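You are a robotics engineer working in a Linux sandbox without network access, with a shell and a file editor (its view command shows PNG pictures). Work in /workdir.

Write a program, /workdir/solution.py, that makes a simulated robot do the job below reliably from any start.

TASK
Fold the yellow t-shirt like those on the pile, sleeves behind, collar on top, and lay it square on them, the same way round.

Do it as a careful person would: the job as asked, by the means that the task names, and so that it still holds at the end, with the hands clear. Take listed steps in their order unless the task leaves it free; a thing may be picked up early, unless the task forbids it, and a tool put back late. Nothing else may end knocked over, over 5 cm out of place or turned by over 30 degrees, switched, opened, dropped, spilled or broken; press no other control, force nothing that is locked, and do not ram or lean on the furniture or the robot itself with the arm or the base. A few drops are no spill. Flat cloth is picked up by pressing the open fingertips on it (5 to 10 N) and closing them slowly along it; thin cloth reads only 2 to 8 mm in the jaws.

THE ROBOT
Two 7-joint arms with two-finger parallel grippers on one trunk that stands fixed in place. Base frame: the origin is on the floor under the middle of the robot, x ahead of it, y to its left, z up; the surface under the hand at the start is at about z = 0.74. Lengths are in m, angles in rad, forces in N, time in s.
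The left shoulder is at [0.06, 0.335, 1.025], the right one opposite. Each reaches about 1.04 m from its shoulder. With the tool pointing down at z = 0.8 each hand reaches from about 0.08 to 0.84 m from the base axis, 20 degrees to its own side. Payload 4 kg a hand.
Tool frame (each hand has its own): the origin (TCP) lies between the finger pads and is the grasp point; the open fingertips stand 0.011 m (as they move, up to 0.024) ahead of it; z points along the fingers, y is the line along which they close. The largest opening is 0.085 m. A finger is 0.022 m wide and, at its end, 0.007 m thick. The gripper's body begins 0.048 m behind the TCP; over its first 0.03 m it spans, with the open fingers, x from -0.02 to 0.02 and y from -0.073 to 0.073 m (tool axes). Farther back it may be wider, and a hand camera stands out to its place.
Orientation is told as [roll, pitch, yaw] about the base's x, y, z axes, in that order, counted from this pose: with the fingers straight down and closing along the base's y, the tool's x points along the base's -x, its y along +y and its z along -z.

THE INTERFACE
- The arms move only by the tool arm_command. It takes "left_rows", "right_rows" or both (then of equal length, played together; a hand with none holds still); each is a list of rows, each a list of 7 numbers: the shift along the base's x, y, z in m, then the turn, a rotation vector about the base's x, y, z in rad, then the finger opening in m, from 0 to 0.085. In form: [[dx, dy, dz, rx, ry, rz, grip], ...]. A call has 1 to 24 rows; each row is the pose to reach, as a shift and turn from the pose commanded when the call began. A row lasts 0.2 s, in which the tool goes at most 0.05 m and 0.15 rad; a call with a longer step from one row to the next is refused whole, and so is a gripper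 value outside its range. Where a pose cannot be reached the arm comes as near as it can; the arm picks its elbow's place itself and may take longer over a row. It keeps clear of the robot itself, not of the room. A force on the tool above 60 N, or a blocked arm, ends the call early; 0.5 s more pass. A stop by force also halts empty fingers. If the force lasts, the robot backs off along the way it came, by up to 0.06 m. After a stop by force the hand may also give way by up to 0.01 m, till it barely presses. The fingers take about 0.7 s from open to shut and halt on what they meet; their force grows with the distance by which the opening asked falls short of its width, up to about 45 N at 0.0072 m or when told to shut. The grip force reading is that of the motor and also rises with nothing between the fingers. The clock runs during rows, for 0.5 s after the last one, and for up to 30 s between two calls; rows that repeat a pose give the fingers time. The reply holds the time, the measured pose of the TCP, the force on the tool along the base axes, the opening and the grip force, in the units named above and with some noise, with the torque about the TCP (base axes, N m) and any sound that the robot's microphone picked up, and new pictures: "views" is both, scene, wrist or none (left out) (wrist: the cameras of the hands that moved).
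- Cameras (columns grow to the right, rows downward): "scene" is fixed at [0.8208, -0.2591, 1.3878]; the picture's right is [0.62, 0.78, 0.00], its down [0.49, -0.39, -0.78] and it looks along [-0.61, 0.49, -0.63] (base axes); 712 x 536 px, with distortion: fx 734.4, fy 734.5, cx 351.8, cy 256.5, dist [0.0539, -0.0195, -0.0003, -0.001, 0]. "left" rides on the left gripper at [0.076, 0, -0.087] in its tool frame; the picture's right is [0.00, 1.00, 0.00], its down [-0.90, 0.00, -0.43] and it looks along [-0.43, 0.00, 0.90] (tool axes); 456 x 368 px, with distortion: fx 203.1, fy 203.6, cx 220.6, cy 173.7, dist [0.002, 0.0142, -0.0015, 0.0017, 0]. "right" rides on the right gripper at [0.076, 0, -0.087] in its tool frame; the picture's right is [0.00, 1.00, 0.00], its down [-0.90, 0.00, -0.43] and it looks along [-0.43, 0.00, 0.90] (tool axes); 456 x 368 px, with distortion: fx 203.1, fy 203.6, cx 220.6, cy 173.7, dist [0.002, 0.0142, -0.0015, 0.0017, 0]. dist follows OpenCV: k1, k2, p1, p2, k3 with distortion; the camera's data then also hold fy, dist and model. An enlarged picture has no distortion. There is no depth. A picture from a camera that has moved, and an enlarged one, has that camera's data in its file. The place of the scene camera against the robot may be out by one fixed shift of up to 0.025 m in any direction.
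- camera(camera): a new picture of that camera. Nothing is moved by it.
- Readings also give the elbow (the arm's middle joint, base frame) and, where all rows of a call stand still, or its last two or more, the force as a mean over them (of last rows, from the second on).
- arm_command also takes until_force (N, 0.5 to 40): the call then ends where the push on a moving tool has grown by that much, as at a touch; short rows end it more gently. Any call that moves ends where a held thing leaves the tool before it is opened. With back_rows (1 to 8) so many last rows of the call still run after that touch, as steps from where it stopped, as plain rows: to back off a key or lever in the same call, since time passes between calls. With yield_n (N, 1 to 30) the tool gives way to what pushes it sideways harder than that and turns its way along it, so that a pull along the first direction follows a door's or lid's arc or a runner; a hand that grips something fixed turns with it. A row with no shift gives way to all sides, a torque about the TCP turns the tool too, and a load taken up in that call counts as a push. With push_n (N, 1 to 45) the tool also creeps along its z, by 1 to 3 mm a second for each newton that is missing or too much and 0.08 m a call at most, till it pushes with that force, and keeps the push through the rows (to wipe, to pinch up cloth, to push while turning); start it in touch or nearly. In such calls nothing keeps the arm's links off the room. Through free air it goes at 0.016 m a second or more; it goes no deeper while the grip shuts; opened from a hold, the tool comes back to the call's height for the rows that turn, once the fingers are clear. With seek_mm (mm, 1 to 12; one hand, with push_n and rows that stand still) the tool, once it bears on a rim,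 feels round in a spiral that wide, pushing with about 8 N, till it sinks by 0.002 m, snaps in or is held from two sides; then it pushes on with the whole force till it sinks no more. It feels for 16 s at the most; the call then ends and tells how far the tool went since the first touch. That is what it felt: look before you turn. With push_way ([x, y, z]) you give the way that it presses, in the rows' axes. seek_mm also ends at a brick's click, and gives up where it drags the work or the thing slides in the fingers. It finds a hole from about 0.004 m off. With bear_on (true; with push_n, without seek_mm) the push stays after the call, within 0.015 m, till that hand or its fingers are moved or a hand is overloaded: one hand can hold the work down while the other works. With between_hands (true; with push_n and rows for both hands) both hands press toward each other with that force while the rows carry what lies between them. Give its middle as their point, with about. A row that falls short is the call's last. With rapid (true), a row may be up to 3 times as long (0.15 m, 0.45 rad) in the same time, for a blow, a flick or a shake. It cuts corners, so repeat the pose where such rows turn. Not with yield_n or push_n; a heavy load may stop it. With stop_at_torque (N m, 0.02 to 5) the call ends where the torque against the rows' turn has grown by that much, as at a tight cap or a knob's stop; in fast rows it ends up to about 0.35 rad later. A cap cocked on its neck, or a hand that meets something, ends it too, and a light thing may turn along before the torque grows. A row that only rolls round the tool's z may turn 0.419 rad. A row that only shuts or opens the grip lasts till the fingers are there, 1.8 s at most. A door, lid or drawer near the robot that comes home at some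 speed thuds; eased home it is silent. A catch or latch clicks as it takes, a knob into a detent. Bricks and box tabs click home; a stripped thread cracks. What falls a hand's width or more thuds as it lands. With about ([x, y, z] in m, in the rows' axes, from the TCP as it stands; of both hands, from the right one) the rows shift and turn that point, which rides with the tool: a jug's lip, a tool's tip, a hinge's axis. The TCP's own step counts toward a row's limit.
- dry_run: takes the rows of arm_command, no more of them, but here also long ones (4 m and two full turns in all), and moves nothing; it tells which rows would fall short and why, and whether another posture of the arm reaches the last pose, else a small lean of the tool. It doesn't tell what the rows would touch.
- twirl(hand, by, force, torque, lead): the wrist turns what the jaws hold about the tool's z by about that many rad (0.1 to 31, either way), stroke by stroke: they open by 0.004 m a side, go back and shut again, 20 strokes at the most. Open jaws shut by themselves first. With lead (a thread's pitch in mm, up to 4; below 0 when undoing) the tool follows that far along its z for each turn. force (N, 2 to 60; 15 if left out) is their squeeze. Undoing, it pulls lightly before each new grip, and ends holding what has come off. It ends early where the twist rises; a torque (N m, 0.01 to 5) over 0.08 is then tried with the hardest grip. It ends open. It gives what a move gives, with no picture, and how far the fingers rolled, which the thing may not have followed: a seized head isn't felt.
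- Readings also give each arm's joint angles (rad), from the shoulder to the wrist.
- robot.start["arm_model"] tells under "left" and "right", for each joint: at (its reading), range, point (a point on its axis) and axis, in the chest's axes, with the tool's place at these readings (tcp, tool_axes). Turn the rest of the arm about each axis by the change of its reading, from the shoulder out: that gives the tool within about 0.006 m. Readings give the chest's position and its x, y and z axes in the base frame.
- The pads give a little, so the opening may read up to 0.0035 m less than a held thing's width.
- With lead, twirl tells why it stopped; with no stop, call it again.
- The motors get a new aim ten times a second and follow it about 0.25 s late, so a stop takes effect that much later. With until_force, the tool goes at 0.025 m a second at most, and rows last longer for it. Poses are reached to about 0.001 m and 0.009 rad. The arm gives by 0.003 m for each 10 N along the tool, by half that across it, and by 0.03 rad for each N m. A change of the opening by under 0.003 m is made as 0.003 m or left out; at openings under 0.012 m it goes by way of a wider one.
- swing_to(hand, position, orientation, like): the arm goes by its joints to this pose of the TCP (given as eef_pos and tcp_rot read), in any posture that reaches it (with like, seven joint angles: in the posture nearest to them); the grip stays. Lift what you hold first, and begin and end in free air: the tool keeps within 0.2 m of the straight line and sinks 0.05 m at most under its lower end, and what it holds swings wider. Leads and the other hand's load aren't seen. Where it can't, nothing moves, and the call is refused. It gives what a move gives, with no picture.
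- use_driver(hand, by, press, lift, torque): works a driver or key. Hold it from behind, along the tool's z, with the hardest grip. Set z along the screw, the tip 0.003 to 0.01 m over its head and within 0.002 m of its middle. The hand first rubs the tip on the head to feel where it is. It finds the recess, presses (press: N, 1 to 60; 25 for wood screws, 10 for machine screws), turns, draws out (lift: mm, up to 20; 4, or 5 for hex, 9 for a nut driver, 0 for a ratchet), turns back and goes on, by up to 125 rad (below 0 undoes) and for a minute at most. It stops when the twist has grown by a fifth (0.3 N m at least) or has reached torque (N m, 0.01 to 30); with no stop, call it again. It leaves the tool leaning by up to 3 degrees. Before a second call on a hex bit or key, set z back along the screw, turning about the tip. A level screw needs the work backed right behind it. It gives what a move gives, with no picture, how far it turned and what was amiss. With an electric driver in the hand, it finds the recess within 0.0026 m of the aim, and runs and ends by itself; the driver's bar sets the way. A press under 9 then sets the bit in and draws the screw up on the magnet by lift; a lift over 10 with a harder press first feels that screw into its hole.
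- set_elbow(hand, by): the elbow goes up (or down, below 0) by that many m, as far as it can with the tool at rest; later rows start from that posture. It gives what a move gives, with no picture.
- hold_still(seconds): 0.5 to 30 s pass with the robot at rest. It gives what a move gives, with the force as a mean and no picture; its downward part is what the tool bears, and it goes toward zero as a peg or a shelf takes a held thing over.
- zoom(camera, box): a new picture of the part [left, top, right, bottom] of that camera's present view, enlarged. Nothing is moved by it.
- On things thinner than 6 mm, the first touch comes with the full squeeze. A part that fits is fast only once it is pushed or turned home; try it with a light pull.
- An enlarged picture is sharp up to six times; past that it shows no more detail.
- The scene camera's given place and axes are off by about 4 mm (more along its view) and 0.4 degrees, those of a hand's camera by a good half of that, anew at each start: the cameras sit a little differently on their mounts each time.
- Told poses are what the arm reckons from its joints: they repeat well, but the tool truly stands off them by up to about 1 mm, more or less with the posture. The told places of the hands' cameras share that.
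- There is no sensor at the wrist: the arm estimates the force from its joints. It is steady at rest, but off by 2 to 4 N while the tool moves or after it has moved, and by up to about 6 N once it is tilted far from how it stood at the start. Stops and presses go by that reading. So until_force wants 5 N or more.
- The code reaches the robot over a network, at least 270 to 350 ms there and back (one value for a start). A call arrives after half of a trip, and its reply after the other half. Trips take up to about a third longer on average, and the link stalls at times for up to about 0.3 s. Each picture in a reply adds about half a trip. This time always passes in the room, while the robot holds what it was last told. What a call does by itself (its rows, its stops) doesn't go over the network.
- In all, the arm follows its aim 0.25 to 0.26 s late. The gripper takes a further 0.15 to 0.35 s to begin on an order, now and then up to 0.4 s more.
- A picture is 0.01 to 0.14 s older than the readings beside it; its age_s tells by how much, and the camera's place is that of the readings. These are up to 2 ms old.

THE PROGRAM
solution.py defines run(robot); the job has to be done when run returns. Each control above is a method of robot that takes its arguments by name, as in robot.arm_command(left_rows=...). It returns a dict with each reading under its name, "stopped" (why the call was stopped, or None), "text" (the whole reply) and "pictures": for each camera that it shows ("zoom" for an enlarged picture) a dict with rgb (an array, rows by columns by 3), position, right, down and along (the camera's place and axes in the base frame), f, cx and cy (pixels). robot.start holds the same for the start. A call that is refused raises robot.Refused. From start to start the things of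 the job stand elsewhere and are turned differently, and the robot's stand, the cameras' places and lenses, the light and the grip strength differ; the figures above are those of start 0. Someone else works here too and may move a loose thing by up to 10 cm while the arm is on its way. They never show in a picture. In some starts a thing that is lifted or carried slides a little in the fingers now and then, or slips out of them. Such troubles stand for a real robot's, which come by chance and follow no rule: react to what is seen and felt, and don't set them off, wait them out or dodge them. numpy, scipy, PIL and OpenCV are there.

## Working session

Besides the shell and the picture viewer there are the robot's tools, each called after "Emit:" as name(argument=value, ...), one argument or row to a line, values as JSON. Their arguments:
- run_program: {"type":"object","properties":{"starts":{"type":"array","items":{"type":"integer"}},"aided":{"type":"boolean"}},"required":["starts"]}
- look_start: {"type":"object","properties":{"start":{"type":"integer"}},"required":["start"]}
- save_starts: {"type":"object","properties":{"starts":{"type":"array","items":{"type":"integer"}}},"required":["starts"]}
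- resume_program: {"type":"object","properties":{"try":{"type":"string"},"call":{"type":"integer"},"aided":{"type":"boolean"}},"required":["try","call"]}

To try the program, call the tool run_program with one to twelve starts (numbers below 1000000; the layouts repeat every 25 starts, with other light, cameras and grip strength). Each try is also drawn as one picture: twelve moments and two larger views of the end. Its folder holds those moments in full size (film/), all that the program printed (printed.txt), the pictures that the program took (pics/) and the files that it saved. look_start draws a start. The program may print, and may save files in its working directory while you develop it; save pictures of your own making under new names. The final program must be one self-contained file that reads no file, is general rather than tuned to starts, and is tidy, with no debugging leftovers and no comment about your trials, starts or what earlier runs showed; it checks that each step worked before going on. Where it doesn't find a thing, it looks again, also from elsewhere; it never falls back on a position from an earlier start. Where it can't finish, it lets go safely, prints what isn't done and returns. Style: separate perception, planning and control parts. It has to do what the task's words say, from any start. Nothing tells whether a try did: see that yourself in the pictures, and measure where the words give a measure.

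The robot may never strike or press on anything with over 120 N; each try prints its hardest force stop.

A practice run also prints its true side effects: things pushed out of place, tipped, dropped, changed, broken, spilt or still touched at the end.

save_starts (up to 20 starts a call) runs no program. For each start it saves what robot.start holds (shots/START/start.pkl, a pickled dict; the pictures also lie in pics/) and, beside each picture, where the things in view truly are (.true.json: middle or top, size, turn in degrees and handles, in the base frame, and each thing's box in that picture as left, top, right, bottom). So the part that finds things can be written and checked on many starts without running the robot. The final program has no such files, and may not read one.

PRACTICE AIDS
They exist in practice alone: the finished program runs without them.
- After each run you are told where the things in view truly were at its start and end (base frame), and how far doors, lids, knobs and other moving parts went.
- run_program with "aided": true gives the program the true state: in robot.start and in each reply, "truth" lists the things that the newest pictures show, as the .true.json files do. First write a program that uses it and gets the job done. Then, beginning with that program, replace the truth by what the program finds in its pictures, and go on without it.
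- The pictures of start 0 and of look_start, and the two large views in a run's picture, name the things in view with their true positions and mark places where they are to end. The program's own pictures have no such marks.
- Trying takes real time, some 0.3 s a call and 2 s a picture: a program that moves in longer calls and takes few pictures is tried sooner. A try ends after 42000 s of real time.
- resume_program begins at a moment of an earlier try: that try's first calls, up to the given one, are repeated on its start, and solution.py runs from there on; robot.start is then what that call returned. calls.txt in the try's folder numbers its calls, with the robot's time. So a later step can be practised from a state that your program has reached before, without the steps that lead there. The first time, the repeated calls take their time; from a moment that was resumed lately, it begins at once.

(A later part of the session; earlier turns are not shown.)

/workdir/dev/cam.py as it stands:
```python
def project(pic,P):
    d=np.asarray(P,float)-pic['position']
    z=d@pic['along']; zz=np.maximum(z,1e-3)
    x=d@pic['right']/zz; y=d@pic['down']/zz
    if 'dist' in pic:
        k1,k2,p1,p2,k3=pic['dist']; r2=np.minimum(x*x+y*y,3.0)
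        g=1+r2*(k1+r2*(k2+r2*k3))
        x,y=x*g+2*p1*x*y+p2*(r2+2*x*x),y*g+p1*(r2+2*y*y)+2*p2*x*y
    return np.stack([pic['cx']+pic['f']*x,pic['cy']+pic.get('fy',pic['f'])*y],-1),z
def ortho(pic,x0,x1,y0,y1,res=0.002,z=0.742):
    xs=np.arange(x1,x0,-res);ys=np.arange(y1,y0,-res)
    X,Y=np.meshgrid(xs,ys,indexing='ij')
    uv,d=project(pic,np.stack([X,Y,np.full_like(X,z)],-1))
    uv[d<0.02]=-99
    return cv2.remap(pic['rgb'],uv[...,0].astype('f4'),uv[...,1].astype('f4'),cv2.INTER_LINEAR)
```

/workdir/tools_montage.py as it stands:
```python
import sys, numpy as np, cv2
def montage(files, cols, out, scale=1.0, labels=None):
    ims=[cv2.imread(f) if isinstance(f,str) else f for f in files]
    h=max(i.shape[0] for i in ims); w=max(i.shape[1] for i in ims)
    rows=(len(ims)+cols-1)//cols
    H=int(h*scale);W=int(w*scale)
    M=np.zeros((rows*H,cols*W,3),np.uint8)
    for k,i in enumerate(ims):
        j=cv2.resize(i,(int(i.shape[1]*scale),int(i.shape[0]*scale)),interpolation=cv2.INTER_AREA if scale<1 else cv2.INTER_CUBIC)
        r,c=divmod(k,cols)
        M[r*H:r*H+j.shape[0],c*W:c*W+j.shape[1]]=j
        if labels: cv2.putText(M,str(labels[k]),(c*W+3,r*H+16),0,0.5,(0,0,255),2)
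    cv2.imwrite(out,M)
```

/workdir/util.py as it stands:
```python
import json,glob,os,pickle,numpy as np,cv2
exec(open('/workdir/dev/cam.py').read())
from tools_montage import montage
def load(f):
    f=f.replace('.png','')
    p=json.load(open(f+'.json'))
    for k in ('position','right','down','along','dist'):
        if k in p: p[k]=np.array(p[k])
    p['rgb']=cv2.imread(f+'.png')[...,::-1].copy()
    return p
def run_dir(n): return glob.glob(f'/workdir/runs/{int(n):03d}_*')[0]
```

View /workdir/start0/pics/000_scene.png

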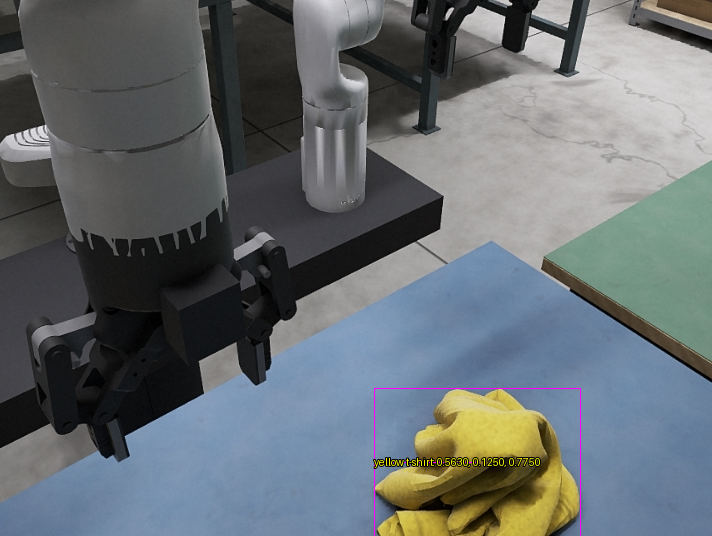

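```bash
cd /workdir && ls runs runs/011* | head -70; cat sv.py mock.py lg.py rv.py
```

```text
runs:
003_start0
004_start0
005_start0
005_start1
005_start10
005_start13
005_start14
005_start17
005_start19
005_start21
005_start23
005_start7
005_start8
005_start9
006_start0
006_start1
006_start13
006_start14
006_start16
006_start17
006_start19
006_start21
006_start23
006_start24
006_start4
006_start8
007_start1
007_start11
007_start13
007_start18
007_start2
007_start3
007_start4
007_start5
007_start6
007_start7
007_start8
007_start9
008_start1
008_start12
008_start13
008_start16
008_start18
008_start19
008_start2
008_start3
008_start5
008_start6
008_start7
008_start9
009_start0
009_start1
009_start10
009_start12
009_start13
009_start19
009_start2
009_start23
009_start24
009_start3
009_start4
009_start9
010_start12
010_start13
010_start16
010_start3
010_start6
010_start9
011_start100
"""sv.py run stages(comma) [starts] [--res r] [--cols n]: top views of the looks of those stages"""
import sys,re
from util import *
def looks(d):
    calls=pickle.load(open(d+'/calls.pkl','rb'))
    fs=sorted(glob.glob(d+'/pics/*.png')); fs=[f for f in fs if not os.path.basename(f).startswith('000')]
    fs=fs[-sum(c[0] in('camera','zoom') for c in calls):]
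    out=[];k=0;prev=False
    for c in calls:
        pic=c[0] in('camera','zoom')
        if pic:
            f=fs[k];k+=1
            if not prev or out[-1][0]!=c[4]: out.append([c[4],[]])
            out[-1][1].append(f)
        prev=pic
    return out
def yel(rgb):
    rgb=rgb.astype('f4'); return (np.minimum(rgb[..., 0], rgb[..., 1]) - rgb[..., 2]) / (rgb.max(-1) + 10)>0.25
def merged(files,x0,x1,y0,y1,res,z):
    im=None
    for f in files:
        p=load(f); o=ortho(p,x0,x1,y0,y1,res,z)
        if im is None: im=o
        else:
            m=cv2.erode((o.max(-1)>70).astype('u1'),np.ones((5,5)))>0; im[m]=o[m]
    return im[...,::-1].copy()
def tile(stage,files,res,half=None):
    files=[f for f in files if 'scene' not in f]
    raw=[f for f in files if 'zoom' not in f]; zo=[f for f in files if 'zoom' in f]
    z=0.785 if len(raw)==1 else 0.746
    p=[load(f) for f in raw]; c=np.mean([q['position'] for q in p],0)[:2]
    m=yel(merged(raw,c[0]-0.4,c[0]+0.4,c[1]-0.3,c[1]+0.3,0.004,z)[...,::-1]).astype('u1')
    n,l,st,cen=cv2.connectedComponentsWithStats(m)
    if n>1:
        k=1+np.argmax(st[1:,4]); c=np.array([c[0]+0.4-(st[k,1]+st[k,3]/2)*0.004,c[1]+0.3-(st[k,0]+st[k,2]/2)*0.004])
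    h=half or (0.27 if stage.split()[0] in('opened','spread','side','strip','heap') else 0.19)
    return merged(raw[::-1]+zo[::-1],c[0]-h,c[0]+h,c[1]-h,c[1]+h,2*h/res,z)
if __name__=='__main__':
    a=sys.argv[1:]; opt=lambda k,v:(lambda i:(a.pop(i),float(a.pop(i)))[1])(a.index(k)) if k in a else v
    px=opt('--px',300); cols=int(opt('--cols',6)); half=opt('--half',None)
    ims=[];lab=[]
    for d in sorted(glob.glob(f'runs/{int(a[0]):03d}_*'),key=lambda d:(a.index(d.split('start')[1],2) if d.split('start')[1] in a[2:] else int(d.split('start')[1]))):
        s=d.split('start')[1]
        if len(a)>2 and s not in a[2:]: continue
        for stage,files in looks(d):
            if any(re.fullmatch(w,stage) for w in a[1].split(',')) and any('scene' not in f for f in files):
                ims.append(tile(stage,files,px,half)); lab.append(f'{s} {stage}')
    montage(ims,min(cols,len(ims)),'tmp/a.png',1.0,lab)
"""Kinematics-free stand-in for the robot: checks row limits; cameras draw ideal stage outlines."""
import pickle,json,sys,numpy as np,copy,cv2,os
from scipy.spatial.transform import Rotation as Rot
import solution as S
D=np.diag([-1.,1,-1])
BODY=[(0,.0625),(.04,.155),(.10,.243),(.2,.2),(.19,.172),(.48,.175)]
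def sym(h): return np.array(h+[(u,-v) for u,v in h[::-1]])
class Mock:
    class Refused(Exception): pass
    def __init__(s,i):
        st=pickle.load(open(f'/workdir/shots/{i}/start.pkl','rb'))
        if 'pictures' not in st: st['pictures']={c:st.pop(c) for c in ('scene','left','right')}
        st['truth']=json.load(open(f'/workdir/shots/{i}/pics/000_left.true.json'))['things']
        s.start=st; s.st=copy.copy(st); s.i=i; s.shuts=0
        (s.heap,(_,s.front,s.left)),=[(k,v) for k,v in S.IDS.items() if v[0]==i]
        s.pile=PILES.get(i,(0.55,s.left-0.85,10)); s.last=None; s.pile0=s.pile
    def arm_command(s,left_rows=None,right_rows=None,views='none',rapid=False,until_force=None,**o):
        st=copy.copy(s.st); n=0
        if S.LAST.get('push') is not None: s.pile=(*(np.array(s.pile[:2])+S.LAST.pop('push')[1]),s.pile[2])
        for h,rows in (('left',left_rows),('right',right_rows)):
            if not rows: continue
            r=np.array([[0]*7]+rows); n=len(rows); assert n<=24
            k=3 if rapid else 1
            assert np.linalg.norm(np.diff(r[:,:3],axis=0),axis=1).max()<=0.05*k+1e-9,'step'
            Q=Rot.from_rotvec(r[:,3:6]); assert (Q[1:]*Q[:-1].inv()).magnitude().max()<=(0.15*k if r[:,:5].any() else 0.419)+1e-9,'turn'
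            assert r[:,6].min()>=0 and r[:,6].max()<=0.085
            if until_force: r=r*0.3
            st[h+'_eef_pos']=np.round(np.array(st[h+'_eef_pos'])+r[-1,:3],4).tolist()
            st[h+'_tcp_rot']=(Q[-1]*Rot.from_euler('xyz',st[h+'_tcp_rot'])).as_euler('xyz').tolist()
            st[h+'_opening']=max(r[-1,6],0.004); st[h+'_wrist_force']=[0,0,8.0*(st[h+'_eef_pos'][2]<0.82)]
        st['clock']=round(st['clock']+0.2*n+0.9,1); st['text']=''; st['stopped']=None; s.st=st; return st
    def swing_to(s,hand,position,orientation,like=None):
        st=copy.copy(s.st); st[hand+'_eef_pos']=np.round(position,3).tolist(); st[hand+'_tcp_rot']=orientation; st['text']=''; s.st=st; return st
    def hold_still(s,seconds): return s.st
    def dry_run(s,**k): return {**s.st,"text":""}
    def shape(s):
        stage=S.note.__self__.stage
        y=float(np.clip(0,max(s.pile0[1]+0.42,s.left-0.5),s.left-0.28)); xh=max(0.83,s.front+0.52)
        if stage in('survey','heap'): return np.array([[.11*np.cos(a)+.03*np.sin(a),.12*np.sin(a)] for a in np.arange(0,6.28,.3)])+s.heap
        if stage=='hover': return s.prev
        if stage=='opened': return sym([(0,.2),(.12,.175),(.33,.175)])+[max(s.front,.235)+.05,y]
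        if stage=='spread': return sym(BODY)+[xh-.48,y]
        if stage.startswith(('side','strip')): return sym([(0,.0625),(.02,.105),(.48,.105)])+[xh-.48,y]
        if stage in('folded','pile','pushed'): return sym([(0,.105),(.24,.105)])+[xh-.24,y]
        return np.zeros((3,2))
    def camera(s,camera):
        if camera=='scene': return s.st
        p=dict(s.start['pictures'][camera]); R=Rot.from_euler('xyz',s.st[camera+'_tcp_rot']).as_matrix()@D
        p.update(position=np.array(s.st[camera+'_eef_pos'])+R@[.076,0,-.087],right=R@[0,1,0],down=R@[-.902,0,-.431],along=R@[-.431,0,.902]); p.pop('dist',0)
        im=np.full((368,456,3),140,'u1'); F=S.Frame(s.pile[:2],S.direction(s.pile[2]))
        s.prev=s.shape()
        for poly,z,c in ((np.array([[s.front,s.left],[s.front+.7,s.left],[s.front+.7,s.left-1.2],[s.front,s.left-1.2]]),.74,(90,120,170)),(s.shape(),.745,(220,190,40)),(np.array([F.point(a*.115,b*.105) for a,b in((1,1),(1,-1),(-1,-1),(-1,1))]),.777,(220,190,40))):
            u,v,_=S.project(p,np.c_[poly,np.full(len(poly),z)]); cv2.fillPoly(im,[np.clip(np.c_[u,v],-9e3,9e3).astype('i4')],c)
        p['rgb']=im; s.last=p; return {**s.st,'pictures':{camera:p}}
    def zoom(s,camera,box): return {**s.st,'pictures':{'zoom':s.camera(camera)['pictures'][camera]}}
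PILES={0:(.51,-.395,21),1:(.52,-.7,2),2:(.43,-.615,-15),3:(.497,-.83,-10),5:(.68,-.14,-7),6:(.64,-.655,2),7:(.54,-.655,13),9:(.49,-.725,-2),10:(.417,-.588,30),11:(.46,-.655,10),12:(.68,-.57,-4),13:(.52,-.745,29),15:(.527,-.616,15),16:(.66,-.67,-30),18:(.625,-.685,26),19:(.555,-.69,28),20:(.565,-.583,-10),22:(.656,-.55,3),23:(.592,-.526,26),24:(.57,-.505,0)}
if __name__=='__main__':
    os.chdir('/workdir/tmp')
    for i in sys.argv[1:]:
        m=Mock(int(i)); S.run(m); print(' clock',m.st['clock']); os.system(f'cp log.txt mock{i}.txt')
"""lg.py run start [from-stage] [n]: compact log"""
import sys,re
t=open(f'runs/{int(sys.argv[1]):03d}_start{sys.argv[2]}/log.txt').read()
if len(sys.argv)>3: t=t[t.index('## stage '+sys.argv[3]):]
out=[];last={}
for l in t.split('\n'):
    if re.match(r'\d+ \[.*(camera|zoom)',l) or l.startswith('   T') or not l.strip(' !'): continue
    m=re.match(r'(\d+) \[(\d+)s (\S+)\] (\w+) (.*)',l)
    if m: hands=[h for h in 'lr' if {'l':'left','r':'right'}[h] in m[5]]; out.append(f"{m[1]} t{m[3]} "+(m[4] if m[4]!='arm_command' else 'n'+re.search(r': (\d+)',m[5])[1])); continue
    m=re.match(r'   ([lr]) \[(.*?)\] \[(.*?)\] F\[(.*?)\] o(\S+) (\S+) q(.*)',l)
    if m:
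        if m[1] in hands:
            p=[round(float(x),3) for x in m[2].split(',')]; r=[int(x) for x in m[3].split(',')]
            out[-1]+=f" {m[1].upper()}{p[0]},{p[1]},{p[2]} {(r[2]+360)%360-180}/{r[1]} F{','.join(str(round(float(x))) for x in m[4].split(','))} o{float(m[5])*1000:.1f}"+(' q'+m[7].replace(' ','') if 'q' in sys.argv[5:] else '')
        continue
    out.append(l.strip()[:230].replace('np.float64',''))
print('\n'.join(out[:int(sys.argv[4]) if len(sys.argv)>4 else 999]))
"""rv.py run [regex] [cols] [width]: raw pictures of a (resumed) run by stage"""
import sys,re
from util import *
def pics(d):
    calls=pickle.load(open(d+'/calls.pkl','rb'))
    st=[c[4] for c in calls if c[0] in('camera','zoom')]
    fs=[f for f in sorted(glob.glob(d+'/pics/*.png')) if not os.path.basename(f).startswith('000')]
    return list(zip(st,fs[-len(st):]))
if __name__=='__main__':
    a=sys.argv[1:]+[None]*3; w=int(a[3] or 340)
    P=[(s,f) for s,f in pics(run_dir(a[0])) if re.search(a[1] or '',s+' '+os.path.basename(f))]
    montage([cv2.resize(cv2.imread(f),(w,int(w*.807)),interpolation=cv2.INTER_AREA) for s,f in P],min(int(a[2] or 4),len(P)),'tmp/a.png',1.0,[s for s,f in P])
```

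```bash
cd /workdir && cat util.py | head -60; python sv.py 11 'strip,folded,laid' 100 105 103 106 108 118 --px 300 --cols 6; ls runs/011_start105 runs/011_start105/film; cat shots/0/pics/000_left.true.json | head -120
```

```text
import json,glob,os,pickle,numpy as np,cv2
exec(open('/workdir/dev/cam.py').read())
from tools_montage import montage
def load(f):
    f=f.replace('.png','')
    p=json.load(open(f+'.json'))
    for k in ('position','right','down','along','dist'):
        if k in p: p[k]=np.array(p[k])
    p['rgb']=cv2.imread(f+'.png')[...,::-1].copy()
    return p
def run_dir(n): return glob.glob(f'/workdir/runs/{int(n):03d}_*')[0]
runs/011_start105:
calls.pkl
calls.txt
film
film.png
log.txt
pics
printed.txt
solution.py

runs/011_start105/film:
00_0s.png
01_14s.png
02_33s.png
03_48s.png
04_67s.png
05_82s.png
06_99s.png
07_117s.png
08_139s.png
09_161s.png
10_193s.png
11_211s.png
{"time_s": 0.0, "things": [{"name": "yellow t-shirt", "centre": [0.563, 0.125, 0.775], "corners": [[0.463, 0.193, 0.744], [0.537, 0.014, 0.751], [0.649, 0.035, 0.741], [0.606, 0.207, 0.747]], "top_z": 0.871, "own_corners": [[0.49, 0.157, 0.742], [0.569, 0.148, 0.742], [0.546, 0.025, 0.741], [0.532, 0.213, 0.743]], "lies_open": 0.18, "neck": [0.633, 0.045, 0.742], "box": [131, 142, 220, 227]}, {"name": "folded yellow t-shirt", "centre": [0.506, -0.404, 0.771], "size": [0.215, 0.244, 0.021], "yaw": -67.0, "tilt": 0, "foot_top_z": [0.761, 0.781], "box": [-23, 159, 13, 205]}, {"name": "folded yellow t-shirt", "centre": [0.514, -0.395, 0.75], "size": [0.215, 0.244, 0.021], "yaw": -69.0, "tilt": 0, "foot_top_z": [0.738, 0.762], "box": [-23, 142, 24, 208]}]}
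```

View /workdir/tmp/a.png

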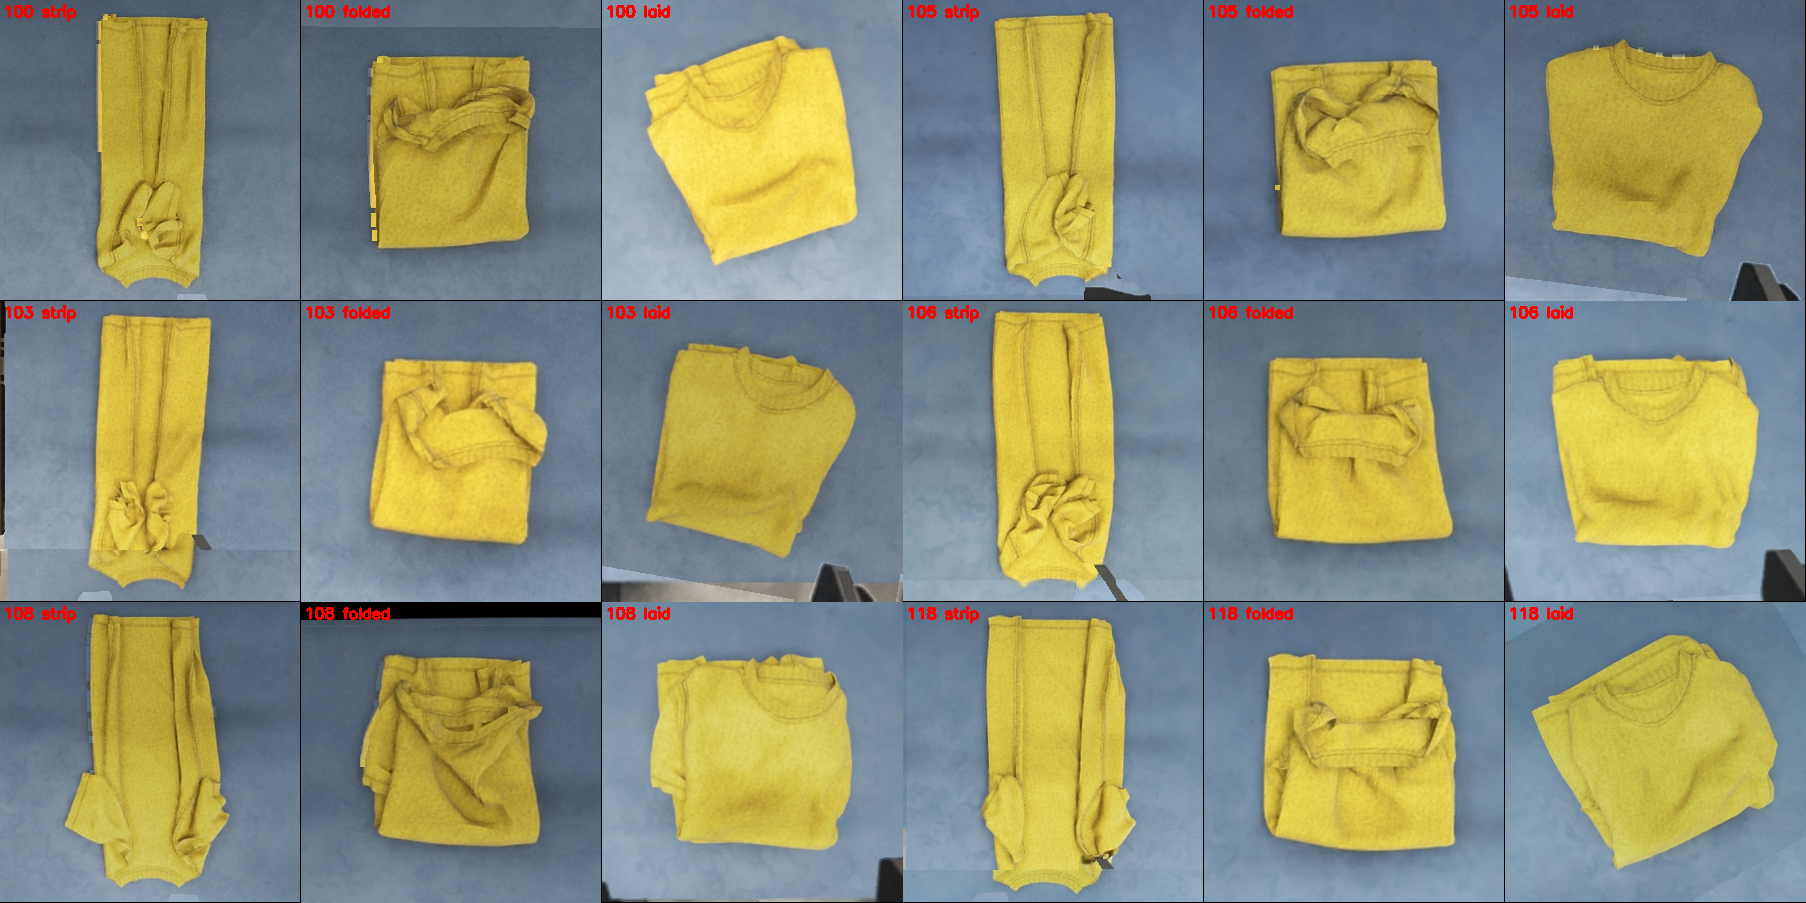

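```bash
cd /workdir && python sv.py 11 'spread' 100 105 103 106 123 124 --px 420 --cols 3; cp tmp/a.png tmp/b.png; cat runs/011_start105/printed.txt | head -30; grep -h "   T " runs/011_start105/log.txt | cut -c1-200 | uniq | tail -12
```

```text
strip 0.206 0.92 folded 0.216 0.205 0.96 laid 0.226 0.245 0.79 [-0.003  0.   ] -1
   T [[0.488, 0.458, 0.742], [0.566, 0.474, 0.742], [0.581, 0.349, 0.741], [0.51, 0.524, 0.743]] n[0.659, 0.395, 0.742] open0.18 top0.871
   T [[0.716, 0.483, 0.742], [0.723, 0.151, 0.742], [0.452, 0.073, 0.742], [0.45, 0.497, 0.762]] n[0.583, 0.315, 0.746] open0.6 top0.779
   T [[0.906, 0.443, 0.742], [0.903, 0.122, 0.742], [0.556, 0.113, 0.741], [0.53, 0.51, 0.743]] n[0.435, 0.284, 0.742] open0.91 top0.776
   T [[0.901, 0.347, 0.759], [0.908, 0.125, 0.742], [0.558, 0.113, 0.741], [0.54, 0.249, 0.756]] n[0.435, 0.282, 0.742] open0.72 top0.776
   T [[0.901, 0.343, 0.759], [0.902, 0.213, 0.753], [0.559, 0.261, 0.781], [0.544, 0.263, 0.754]] n[0.439, 0.279, 0.742] open0.53 top0.781
   T [[0.904, 0.342, 0.756], [0.904, 0.238, 0.76], [0.815, 0.253, 0.748], [0.825, 0.278, 0.759]] n[0.788, 0.274, 0.781] open0.26 top0.795
   T [[0.782, -0.081, 0.79], [0.739, -0.261, 0.779], [0.667, -0.214, 0.79], [0.726, -0.12, 0.786]] n[0.785, -0.164, 0.783] open0.31 top0.817
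```

View /workdir/tmp/b.png

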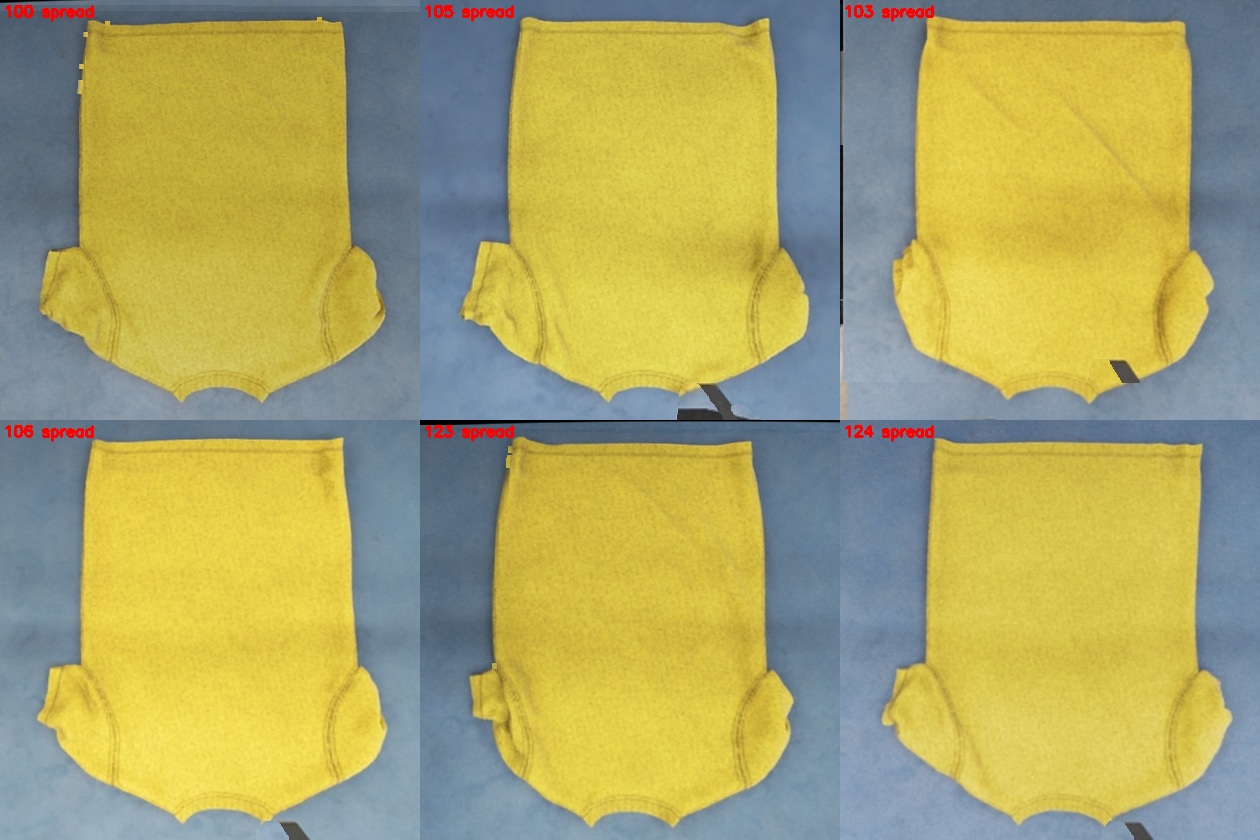

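View /workdir/runs/011_start106/film.png

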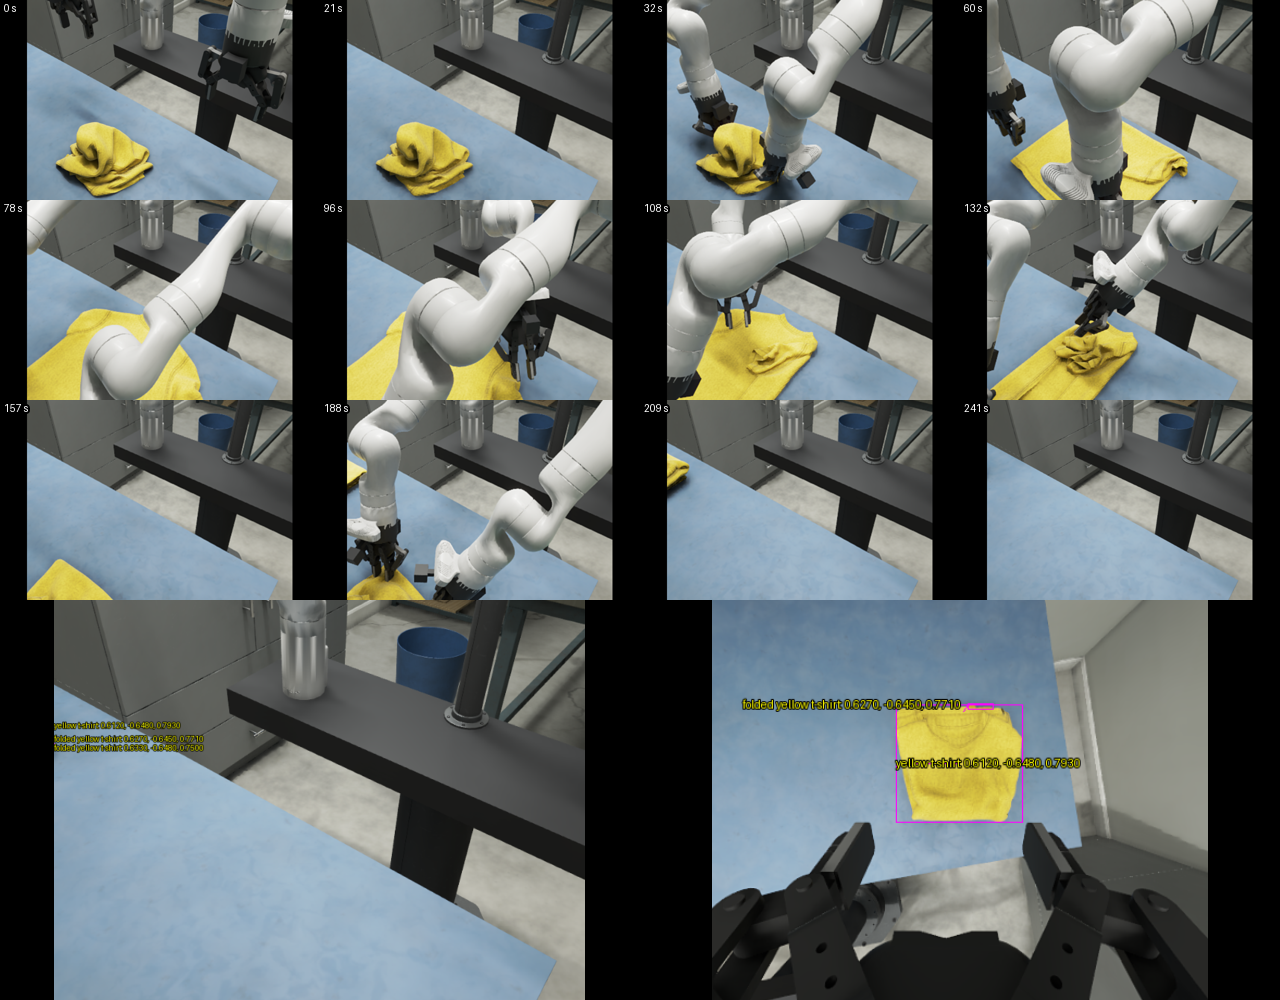

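```bash
cd /workdir && python lg.py 11 110 spread 42 q | cut -c1-260; python - <<'E'
import pickle,glob,numpy as np
for d in sorted(glob.glob('runs/011_*')):
    C=pickle.load(open(d+'/calls.pkl','rb'))
    s=d[-3:]
    for h in ('left','right'):
        q=np.array([c[2][h+'_joint angles'] for c in C if h+'_joint angles' in c[2]])
        s+=f"  {h[0]} q3 {q[:,2].min():.1f},{q[:,2].max():.1f} q5 {q[:,4].min():.1f},{q[:,4].max():.1f} q6 {q[:,5].min():.1f},{q[:,5].max():.1f} q7 {q[:,6].min():.1f},{q[:,6].max():.1f}"
    print(s)
E
```

```text
## stage spread
34 t80.2 n11 L0.506,0.136,1.239 0/12 F-1,0,-2 o84.7 q[0.4,0.3,-0.1,0.9,0.1,1.8,-0.5] R0.506,-0.204,1.24 0/12 F0,-1,0 o85.3 q[0.3,0.3,-0.1,1.0,0.1,1.7,-0.3]
39 t86.6 n8 R0.417,-0.166,0.916 49/36 F0,-1,0 o22.0 q[-0.4,0.3,-0.7,2.4,-1.4,0.2,2.0]
## stage hover
## grips [0.831, 0.114, 0.768, -16.006, 18.0, 0.022] [0.501, 0.179, 0.767, 49.375, 39.0, 0.022]
40 t89.7 n11 L0.829,0.115,0.869 -15/24 F-2,1,0 o22.3 q[0.2,1.1,-0.2,0.7,0.2,0.9,-0.1]
41 t93.6 n8 R0.501,0.179,0.867 49/39 F0,-2,-1 o22.0 q[0.8,0.7,-0.1,1.7,-2.4,-0.1,2.4]
44 t96.3 n4 L0.83,0.114,0.768 -16/18 F0,0,-1 o22.3 q[0.2,1.3,-0.2,0.6,0.2,1.0,-0.0] R0.501,0.179,0.768 49/39 F0,-1,1 o22.0 q[1.0,0.9,0.3,1.8,-2.5,0.3,2.3]
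## press {'left': 0.7, 'right': 1.8}
45 t97.4 n1 L0.83,0.113,0.768 -17/18 F-2,0,4 o22.3 q[0.2,1.3,-0.1,0.6,0.2,1.0,-0.0] R0.502,0.179,0.767 49/39 F0,-2,4 o22.0 q[1.0,0.9,0.3,1.8,-2.5,0.3,2.3]
## press {'left': 5.3, 'right': 4.9}
46 t99.0 n1 L0.831,0.112,0.768 -16/18 F-1,0,3 o3.5 q[0.2,1.3,-0.2,0.6,0.2,1.0,-0.0] R0.503,0.179,0.766 50/40 F0,-1,3 o1.7 q[1.0,0.9,0.3,1.8,-2.5,0.3,2.3]
47 t102.7 n10 L0.813,0.018,0.776 -16/24 F0,0,-2 o3.5 q[0.4,1.2,-0.1,0.7,0.2,0.8,-0.2] R0.485,-0.023,0.775 49/39 F0,-1,1 o1.7 q[0.8,0.8,0.4,2.2,-2.4,0.7,2.6]
48 t105.4 n8 L0.812,0.004,0.886 -16/27 F-1,1,-1 o35.7 q[0.4,1.1,-0.1,0.7,0.2,0.9,-0.2] R0.483,-0.038,0.885 49/39 F0,-2,-1 o34.8 q[0.6,0.5,0.2,2.2,-2.0,0.4,2.3]
49 t108.6 n7 R0.452,-0.239,0.968 0/21 F-1,0,1 o49.6 q[-0.6,0.2,-1.1,2.1,-2.6,-0.7,2.3]
50 t111.6 n9 L0.431,0.133,0.916 -53/39 F1,0,-3 o23.2 q[-0.7,0.5,-1.1,2.4,0.3,-0.0,0.4]
## stage hover
## grips [0.825, -0.186, 0.768, 10.998, 15.0, 0.022] [0.471, -0.214, 0.767, -53.127, 39.0, 0.022]
51 t114.5 n9 R0.824,-0.186,0.868 11/18 F-1,0,1 o22.3 q[-0.0,1.2,-0.8,0.6,-2.3,-1.2,2.9]
52 t117.9 n8 L0.472,-0.212,0.867 -53/39 F0,0,-2 o23.2 q[0.9,0.7,0.0,1.7,-0.2,0.1,0.2]
55 t121.2 n4 L0.473,-0.213,0.769 -53/39 F0,2,1 o20.3 q[0.9,0.9,-0.1,1.7,-0.2,-0.2,0.2] R0.825,-0.186,0.768 11/15 F1,-1,1 o22.3 q[-0.0,1.3,-0.8,0.6,-2.2,-1.1,2.9]
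## press {'right': 0.8, 'left': 2.6}
56 t122.2 n1 L0.473,-0.214,0.769 -53/39 F-1,2,4 o20.3 q[0.9,0.9,-0.0,1.7,-0.2,-0.2,0.2] R0.825,-0.187,0.767 11/15 F-1,-2,4 o22.3 q[-0.0,1.3,-0.8,0.6,-2.2,-1.1,2.9]
## press {'right': 4.2, 'left': 6.0}
57 t123.8 n1 L0.475,-0.214,0.769 -53/39 F1,2,5 o3.5 q[0.9,0.9,-0.1,1.7,-0.2,-0.2,0.2] R0.825,-0.185,0.767 11/15 F0,0,4 o3.5 q[-0.0,1.3,-0.8,0.6,-2.2,-1.1,2.9]
58 t126.8 n10 L0.476,-0.022,0.773 -53/39 F0,-1,0 o3.2 q[0.4,0.8,-0.3,2.2,0.2,-0.4,0.3] R0.819,-0.102,0.778 11/21 F-1,-1,2 o3.5 q[0.1,1.3,-0.8,0.8,-2.2,-1.0,2.7]
59 t129.4 n8 L0.477,-0.007,0.882 -53/38 F1,0,-2 o35.1 q[0.2,0.5,-0.4,2.1,0.2,-0.1,0.2] R0.819,-0.087,0.888 11/24 F0,-1,0 o35.7 q[0.1,1.2,-0.8,0.7,-2.2,-1.1,2.7]
60 t132.1 n8 L0.477,0.201,0.969 0/21 F-2,0,-2 o49.9 q[0.7,0.2,0.4,2.0,0.1,0.6,-0.4]
## stage strip
61 t136.1 n11 L0.526,0.139,1.239 0/12 F0,0,-1 o85.3 q[0.6,0.4,0.3,0.8,-0.1,1.8,-0.3] R0.527,-0.201,1.239 0/12 F0,0,0 o85.3 q[-0.2,0.4,-1.0,0.9,-2.6,-1.8,2.6]
## stage hover
## grips [0.392, 0.067, 0.767, -38.303, 15.0, 0.035] [0.383, -0.084, 0.767, 31.697, 15.0, 0.035]
66 t141.6 n9 L0.392,0.067,0.868 -38/15 F0,0,-1 o35.7 q[0.7,0.4,0.1,2.1,-0.1,0.4,0.1] R0.383,-0.083,0.868 31/15 F0,-2,1 o34.8 q[0.0,0.5,-0.9,2.1,-2.2,-0.6,2.2]
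69 t144.5 n4 L0.392,0.067,0.767 -38/15 F-2,0,1 o35.7 q[0.7,0.6,0.0,2.2,-0.1,0.1,0.1] R0.385,-0.084,0.768 32/15 F0,-2,9 o34.8 q[0.4,0.6,-0.3,2.2,-1.6,-0.2,1.5]
## press {'left': 2.4, 'right': 7.8999999999999995}
70 t146.2 n1 L0.392,0.066,0.768 -38/15 F-2,0,2 o3.5 q[0.7,0.6,0.0,2.2,-0.1,0.1,0.1] R0.385,-0.084,0.769 32/15 F2,-3,9 o3.2 q[0.4,0.6,-0.3,2.2,-1.6,-0.2,1.5]
71 t150.2 n13 L0.766,0.049,0.782 -29/15 F-2,-3,2 o3.2 q[0.4,1.2,0.1,0.8,-0.2,1.0,0.2] R0.756,-0.108,0.781 22/15 F-1,2,2 o3.2 q[-0.0,1.2,-0.9,0.9,-2.2,-1.0,2.8]
72 t153.8 n9 L0.805,0.05,0.889 -29/24 F0,0,-2 o35.1 q[0.4,1.0,0.1,0.7,-0.2,1.0,0.2] R0.795,-0.112,0.888 22/18 F0,-1,0 o35.1 q[0.0,1.2,-0.9,0.7,-2.3,-1.2,3.0]
## stage folded
73 t157.4 n10 L0.527,0.148,1.239 0/12 F-1,0,-2 o85.3 q[0.5,0.4,0.3,0.8,-0.0,1.8,-0.3] R0.528,-0.192,1.239 0/12 F0,-1,1 o84.7 q[-0.1,0.5,-1.0,0.8,-2.6,-1.8,2.6]
78 t162.9 n6 L0.416,0.386,1.17 0/12 F1,1,-3 o85.3 q[0.2,-0.1,0.4,1.5,-0.0,1.5,0.2]
## stage pile
100  l q3 -1.6,1.2 q5 -0.7,0.6 q6 -0.5,1.8 q7 -1.4,2.4  r q3 -1.0,0.9 q5 -1.0,0.3 q6 -0.4,1.9 q7 -1.8,1.7
103  l q3 -0.5,1.1 q5 -0.6,0.6 q6 -0.2,1.7 q7 -2.0,0.7  r q3 0.0,2.2 q5 -2.7,0.0 q6 0.2,1.8 q7 -2.4,2.7
105  l q3 -1.0,0.5 q5 -0.7,0.1 q6 -0.7,1.8 q7 -2.4,1.4  r q3 -0.7,0.8 q5 -0.2,1.2 q6 -0.8,1.6 q7 -1.3,0.2
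106  l q3 -0.9,1.2 q5 -0.6,0.5 q6 -0.3,1.9 q7 -1.7,1.0  r q3 -1.9,1.3 q5 -2.9,0.5 q6 -1.7,1.9 q7 -1.6,3.1
108  l q3 -1.1,1.2 q5 -1.6,0.5 q6 -0.5,1.9 q7 -1.6,2.2  r q3 -2.5,0.1 q5 -2.5,0.6 q6 -1.9,1.9 q7 -1.3,3.0
110  l q3 -1.1,1.1 q5 -0.7,0.6 q6 -0.4,1.8 q7 -1.8,1.4  r q3 -2.5,1.1 q5 -2.6,0.2 q6 -2.1,1.8 q7 -2.5,3.1
113  l q3 -0.9,1.2 q5 -2.9,0.4 q6 -1.5,1.8 q7 -1.7,3.1  r q3 -1.3,1.3 q5 -2.4,0.5 q6 -0.1,1.9 q7 -1.3,2.7
116  l q3 -1.2,1.0 q5 -0.6,0.4 q6 -0.3,1.8 q7 -1.9,1.4  r q3 -1.8,1.3 q5 -3.0,0.0 q6 -1.9,1.8 q7 -2.5,3.0
118  l q3 -0.8,2.5 q5 -0.8,0.5 q6 -0.3,1.9 q7 -2.0,1.2  r q3 -2.2,1.6 q5 -2.8,0.0 q6 -1.9,1.8 q7 -2.5,3.1
121  l q3 -1.1,1.5 q5 -1.2,0.7 q6 -0.5,1.9 q7 -1.7,2.4  r q3 -2.5,0.2 q5 -2.6,0.2 q6 -1.9,1.9 q7 -1.7,3.1
123  l q3 -1.1,1.1 q5 -0.5,0.5 q6 -0.5,1.9 q7 -1.7,1.3  r q3 -1.2,1.4 q5 -2.5,0.5 q6 -0.1,1.9 q7 -1.6,2.6
124  l q3 -0.9,1.1 q5 -0.4,0.7 q6 -0.3,1.9 q7 -1.7,2.7  r q3 -0.1,2.4 q5 -2.2,0.2 q6 -0.1,2.0 q7 -1.8,2.2
```

```bash
cd /workdir && grep -h "## press" runs/011_*/log.txt | awk '{print}' | tail -40 | sed 's/00000000000[0-9]*//g;s/99999999999[0-9]*//g' | cut -c9- | paste - - - - | cut -c1-200; python lg.py 11 105 folded 30 | cut -c1-200; python - <<'E'
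import pickle,glob
seen=set()
for f in glob.glob('/workdir/runs/*/calls.pkl'):
    for c in pickle.load(open(f,'rb')):
        t=c[2].get('text','')
        for l in t.split('\n'):
            if not l.startswith(('left_','right_','clock','chest')) and l.strip():
                import re
                k=re.sub(r'[-\d.]+','#',l)[:90]
                if k not in seen and len(seen)<45: seen.add(k); print(c[0],'|',l[:260],'| stopped:',c[2].get('stopped'))
E
```

```text
 {'left': 6.3, 'right': 6.5}	 {'left': 2.0, 'right': 1.4}	 {'left': 3.8, 'right': 6.3}	 {'right': 3.1, 'left': 2.8}
 {'right': 6.7}	 {'left': 3.5, 'right': 3.5}	 {'left': 2.8, 'right': 7.6}	 {'left': 4.7, 'right': 0.2}
 {'left': 8.5, 'right': 4.9}	 {'left': 3.2, 'right': 4.0}	 {'left': 0.3, 'right': 1.5}	 {'left': 3.9, 'right': 5.6}
 {'right': 3.4, 'left': -1.5}	 {'right': 5.0, 'left': 3.7}	 {'right': 3.}	 {'left': 0.8, 'right': 3.8}
 {'left': 4.6, 'right': 11.7}	 {'left': -1.4, 'right': 2.8}	 {'left': 0.8, 'right': 5.6}	 {'left': 5.0, 'right': -1.5}
 {'left': 8.1, 'right': 1.1}	 {'left': 2.5, 'right': 1.7}	 {'left': 6.9, 'right': 6.9}	 {'left': 1.8, 'right': 1.0}
 {'left': 4.0, 'right': 4.8}	 {'right': -1.2, 'left': 4.6}	 {'right': 3.4, 'left': 9.2}	 {'left': 4.8, 'right': 2.6}
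 {'left': 2.2, 'right': 5.6}	 {'left': 3.3, 'right': 2.4}	 {'left': 4.1, 'right': 2.4}	 {'left': 1.3, 'right': 3.2}
 {'left': 6.4, 'right': 6.3}	 {'left': 1.7, 'right': 2.1}	 {'left': 5.3, 'right': 7.1}	 {'right': 0.7, 'left': 4.7}
 {'right': 5.4, 'left': 9.0}	 {'left': 1.9, 'right': 4.0}	 {'left': 8.2, 'right': 8.6}	 {'left': 5.2, 'right': 5.7}
## stage folded
75 t165.0 n10 L0.61,0.462,1.24 0/18 F0,0,1 o85.3 R0.6,0.121,1.234 0/48 F-1,2,1 o85.3
80 t170.5 n7 L0.416,0.707,1.171 0/12 F0,1,0 o85.3
## stage pile
81 t172.6 n6 R0.595,-0.102,1.138 -7/24 F0,1,1 o85.3
## stage hover
## grips [0.706, 0.374, 0.768, -46.735, 33.0, 0.04] [0.716, 0.206, 0.768, 20.921, 30.0, 0.04]
84 t177.9 n12 L0.705,0.374,0.867 -47/33 F0,1,-1 o40.0 R0.713,0.206,0.868 21/33 F0,2,0 o40.0
87 t180.7 n4 L0.705,0.374,0.77 -47/33 F0,-2,3 o40.0 R0.716,0.208,0.771 20/30 F-1,2,4 o40.4
## press {'left': 3.4000000000000004, 'right': 3.8999999999999995}
88 t183.3 n1 L0.706,0.372,0.771 -47/33 F0,-2,4 o4.8 R0.716,0.21,0.773 20/30 F0,5,4 o4.0
89 t186.0 n9 L0.827,0.386,1.074 -46/47 F0,-5,-2 o4.8 R0.829,0.211,1.067 21/66 F1,6,0 o4.0
90 t190.0 n15 L0.821,-0.06,1.068 -57/54 F0,-4,0 o4.8 R0.804,-0.229,1.073 -17/30 F-1,6,2 o3.6
91 t193.1 n11 L0.584,-0.034,0.82 -57/34 F0,-5,0 o4.4 R0.565,-0.201,0.822 -17/16 F0,5,0 o3.6
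92 t196.3 n8 L0.57,-0.029,0.928 -57/32 F-1,1,-1 o35.6 R0.55,-0.202,0.931 -17/15 F-1,2,1 o34.8
93 t201.3 n17 L0.417,0.707,1.171 0/12 F0,0,0 o85.3
## stage laid
94 t203.2 n5 R0.593,-0.104,1.139 -7/24 F0,1,-1 o85.3
## stage stereo
97 t206.4 n2 R0.601,-0.036,1.14 -7/24 F-2,2,1 o85.3
## stage low
99 t210.1 n6 R0.544,-0.126,0.91 18/57 F0,2,1 o85.3
arm_command | left joints allow a turn about the tool's z of: [3.665, -3.142] | stopped: None
arm_command | right joints allow a turn about the tool's z of: [3.142, -3.665] | stopped: None
camera | taken | stopped: None
arm_command | stopped in row 2 (left hand): the force on the tool changed by as much as was asked; the commanded pose now lies on the row's line, as far along as the tool got | stopped: stopped in row 2 (left hand): the force on the tool changed by as much as was asked; the commanded pose now lies on the row's line, as far along as the tool got
zoom | 1.77 times; it has an f, cx and cy of its own | stopped: None
dry_run | every row is in reach | stopped: None
arm_command | left hand out of reach, approached as far as the arm can: row 10 (row 10: joint 4 at its end (1 is at the shoulder); short by 0.004 m and 0.0 rad) | stopped: None
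arm_command | stopped in row 2 (right hand): the force on the tool changed by as much as was asked; the commanded pose now lies on the row's line, as far along as the tool got | stopped: stopped in row 2 (right hand): the force on the tool changed by as much as was asked; the commanded pose now lies on the row's line, as far along as the tool got
arm_command | left hand out of reach, approached as far as the arm can: row 8 (row 8: the arm would meet the other arm; short by 0.004 m and 0.017 rad) | stopped: None
arm_command | right hand out of reach, approached as far as the arm can: row 8 (row 8: the arm would meet the other arm; short by 0.018 m and 0.017 rad) | stopped: None
arm_command | stopped in row 9 (right hand): the held thing left the tool; the commanded pose is now the measured one | stopped: stopped in row 9 (right hand): the held thing left the tool; the commanded pose is now the measured one
arm_command | right hand out of reach, approached as far as the arm can: row 9 (row 9: joint 4 at its end (1 is at the shoulder); short by 0.013 m and 0.0 rad) | stopped: None
arm_command | stops so far: 1 | stopped: stopped in row 8 (right hand): the arm was blocked (hand on something outside); the commanded pose is now the measured one
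arm_command | stopped in row 8 (right hand): the arm was blocked (hand on something outside); the commanded pose is now the measured one | stopped: stopped in row 8 (right hand): the arm was blocked (hand on something outside); the commanded pose is now the measured one
arm_command | stops so far: 2, the hardest at 85 N | stopped: stopped in row 3 (left hand): the force on the tool passed its limit at 85 N (the readings are from after the stop); the commanded pose is now the measured one
arm_command | stopped in row 3 (left hand): the force on the tool passed its limit at 85 N (the readings are from after the stop); the commanded pose is now the measured one | stopped: stopped in row 3 (left hand): the force on the tool passed its limit at 85 N (the readings are from after the stop); the commanded pose is now the measured one
arm_command | stopped in row 2 (right hand): the force on the tool passed its limit at 76 N (the readings are from after the stop); the commanded pose is now the measured one | stopped: stopped in row 2 (right hand): the force on the tool passed its limit at 76 N (the readings are from after the stop); the commanded pose is now the measured one
arm_command | stopped in row 7 (left hand): the arm was blocked (arm near the other arm); the commanded pose is now the measured one | stopped: stopped in row 7 (left hand): the arm was blocked (arm near the other arm); the commanded pose is now the measured one
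arm_command | right hand out of reach, approached as far as the arm can: row 10 (row 10: joint 6, 7 at its end (1 is at the shoulder); short by 0.021 m and 0.017 rad) | stopped: None
```

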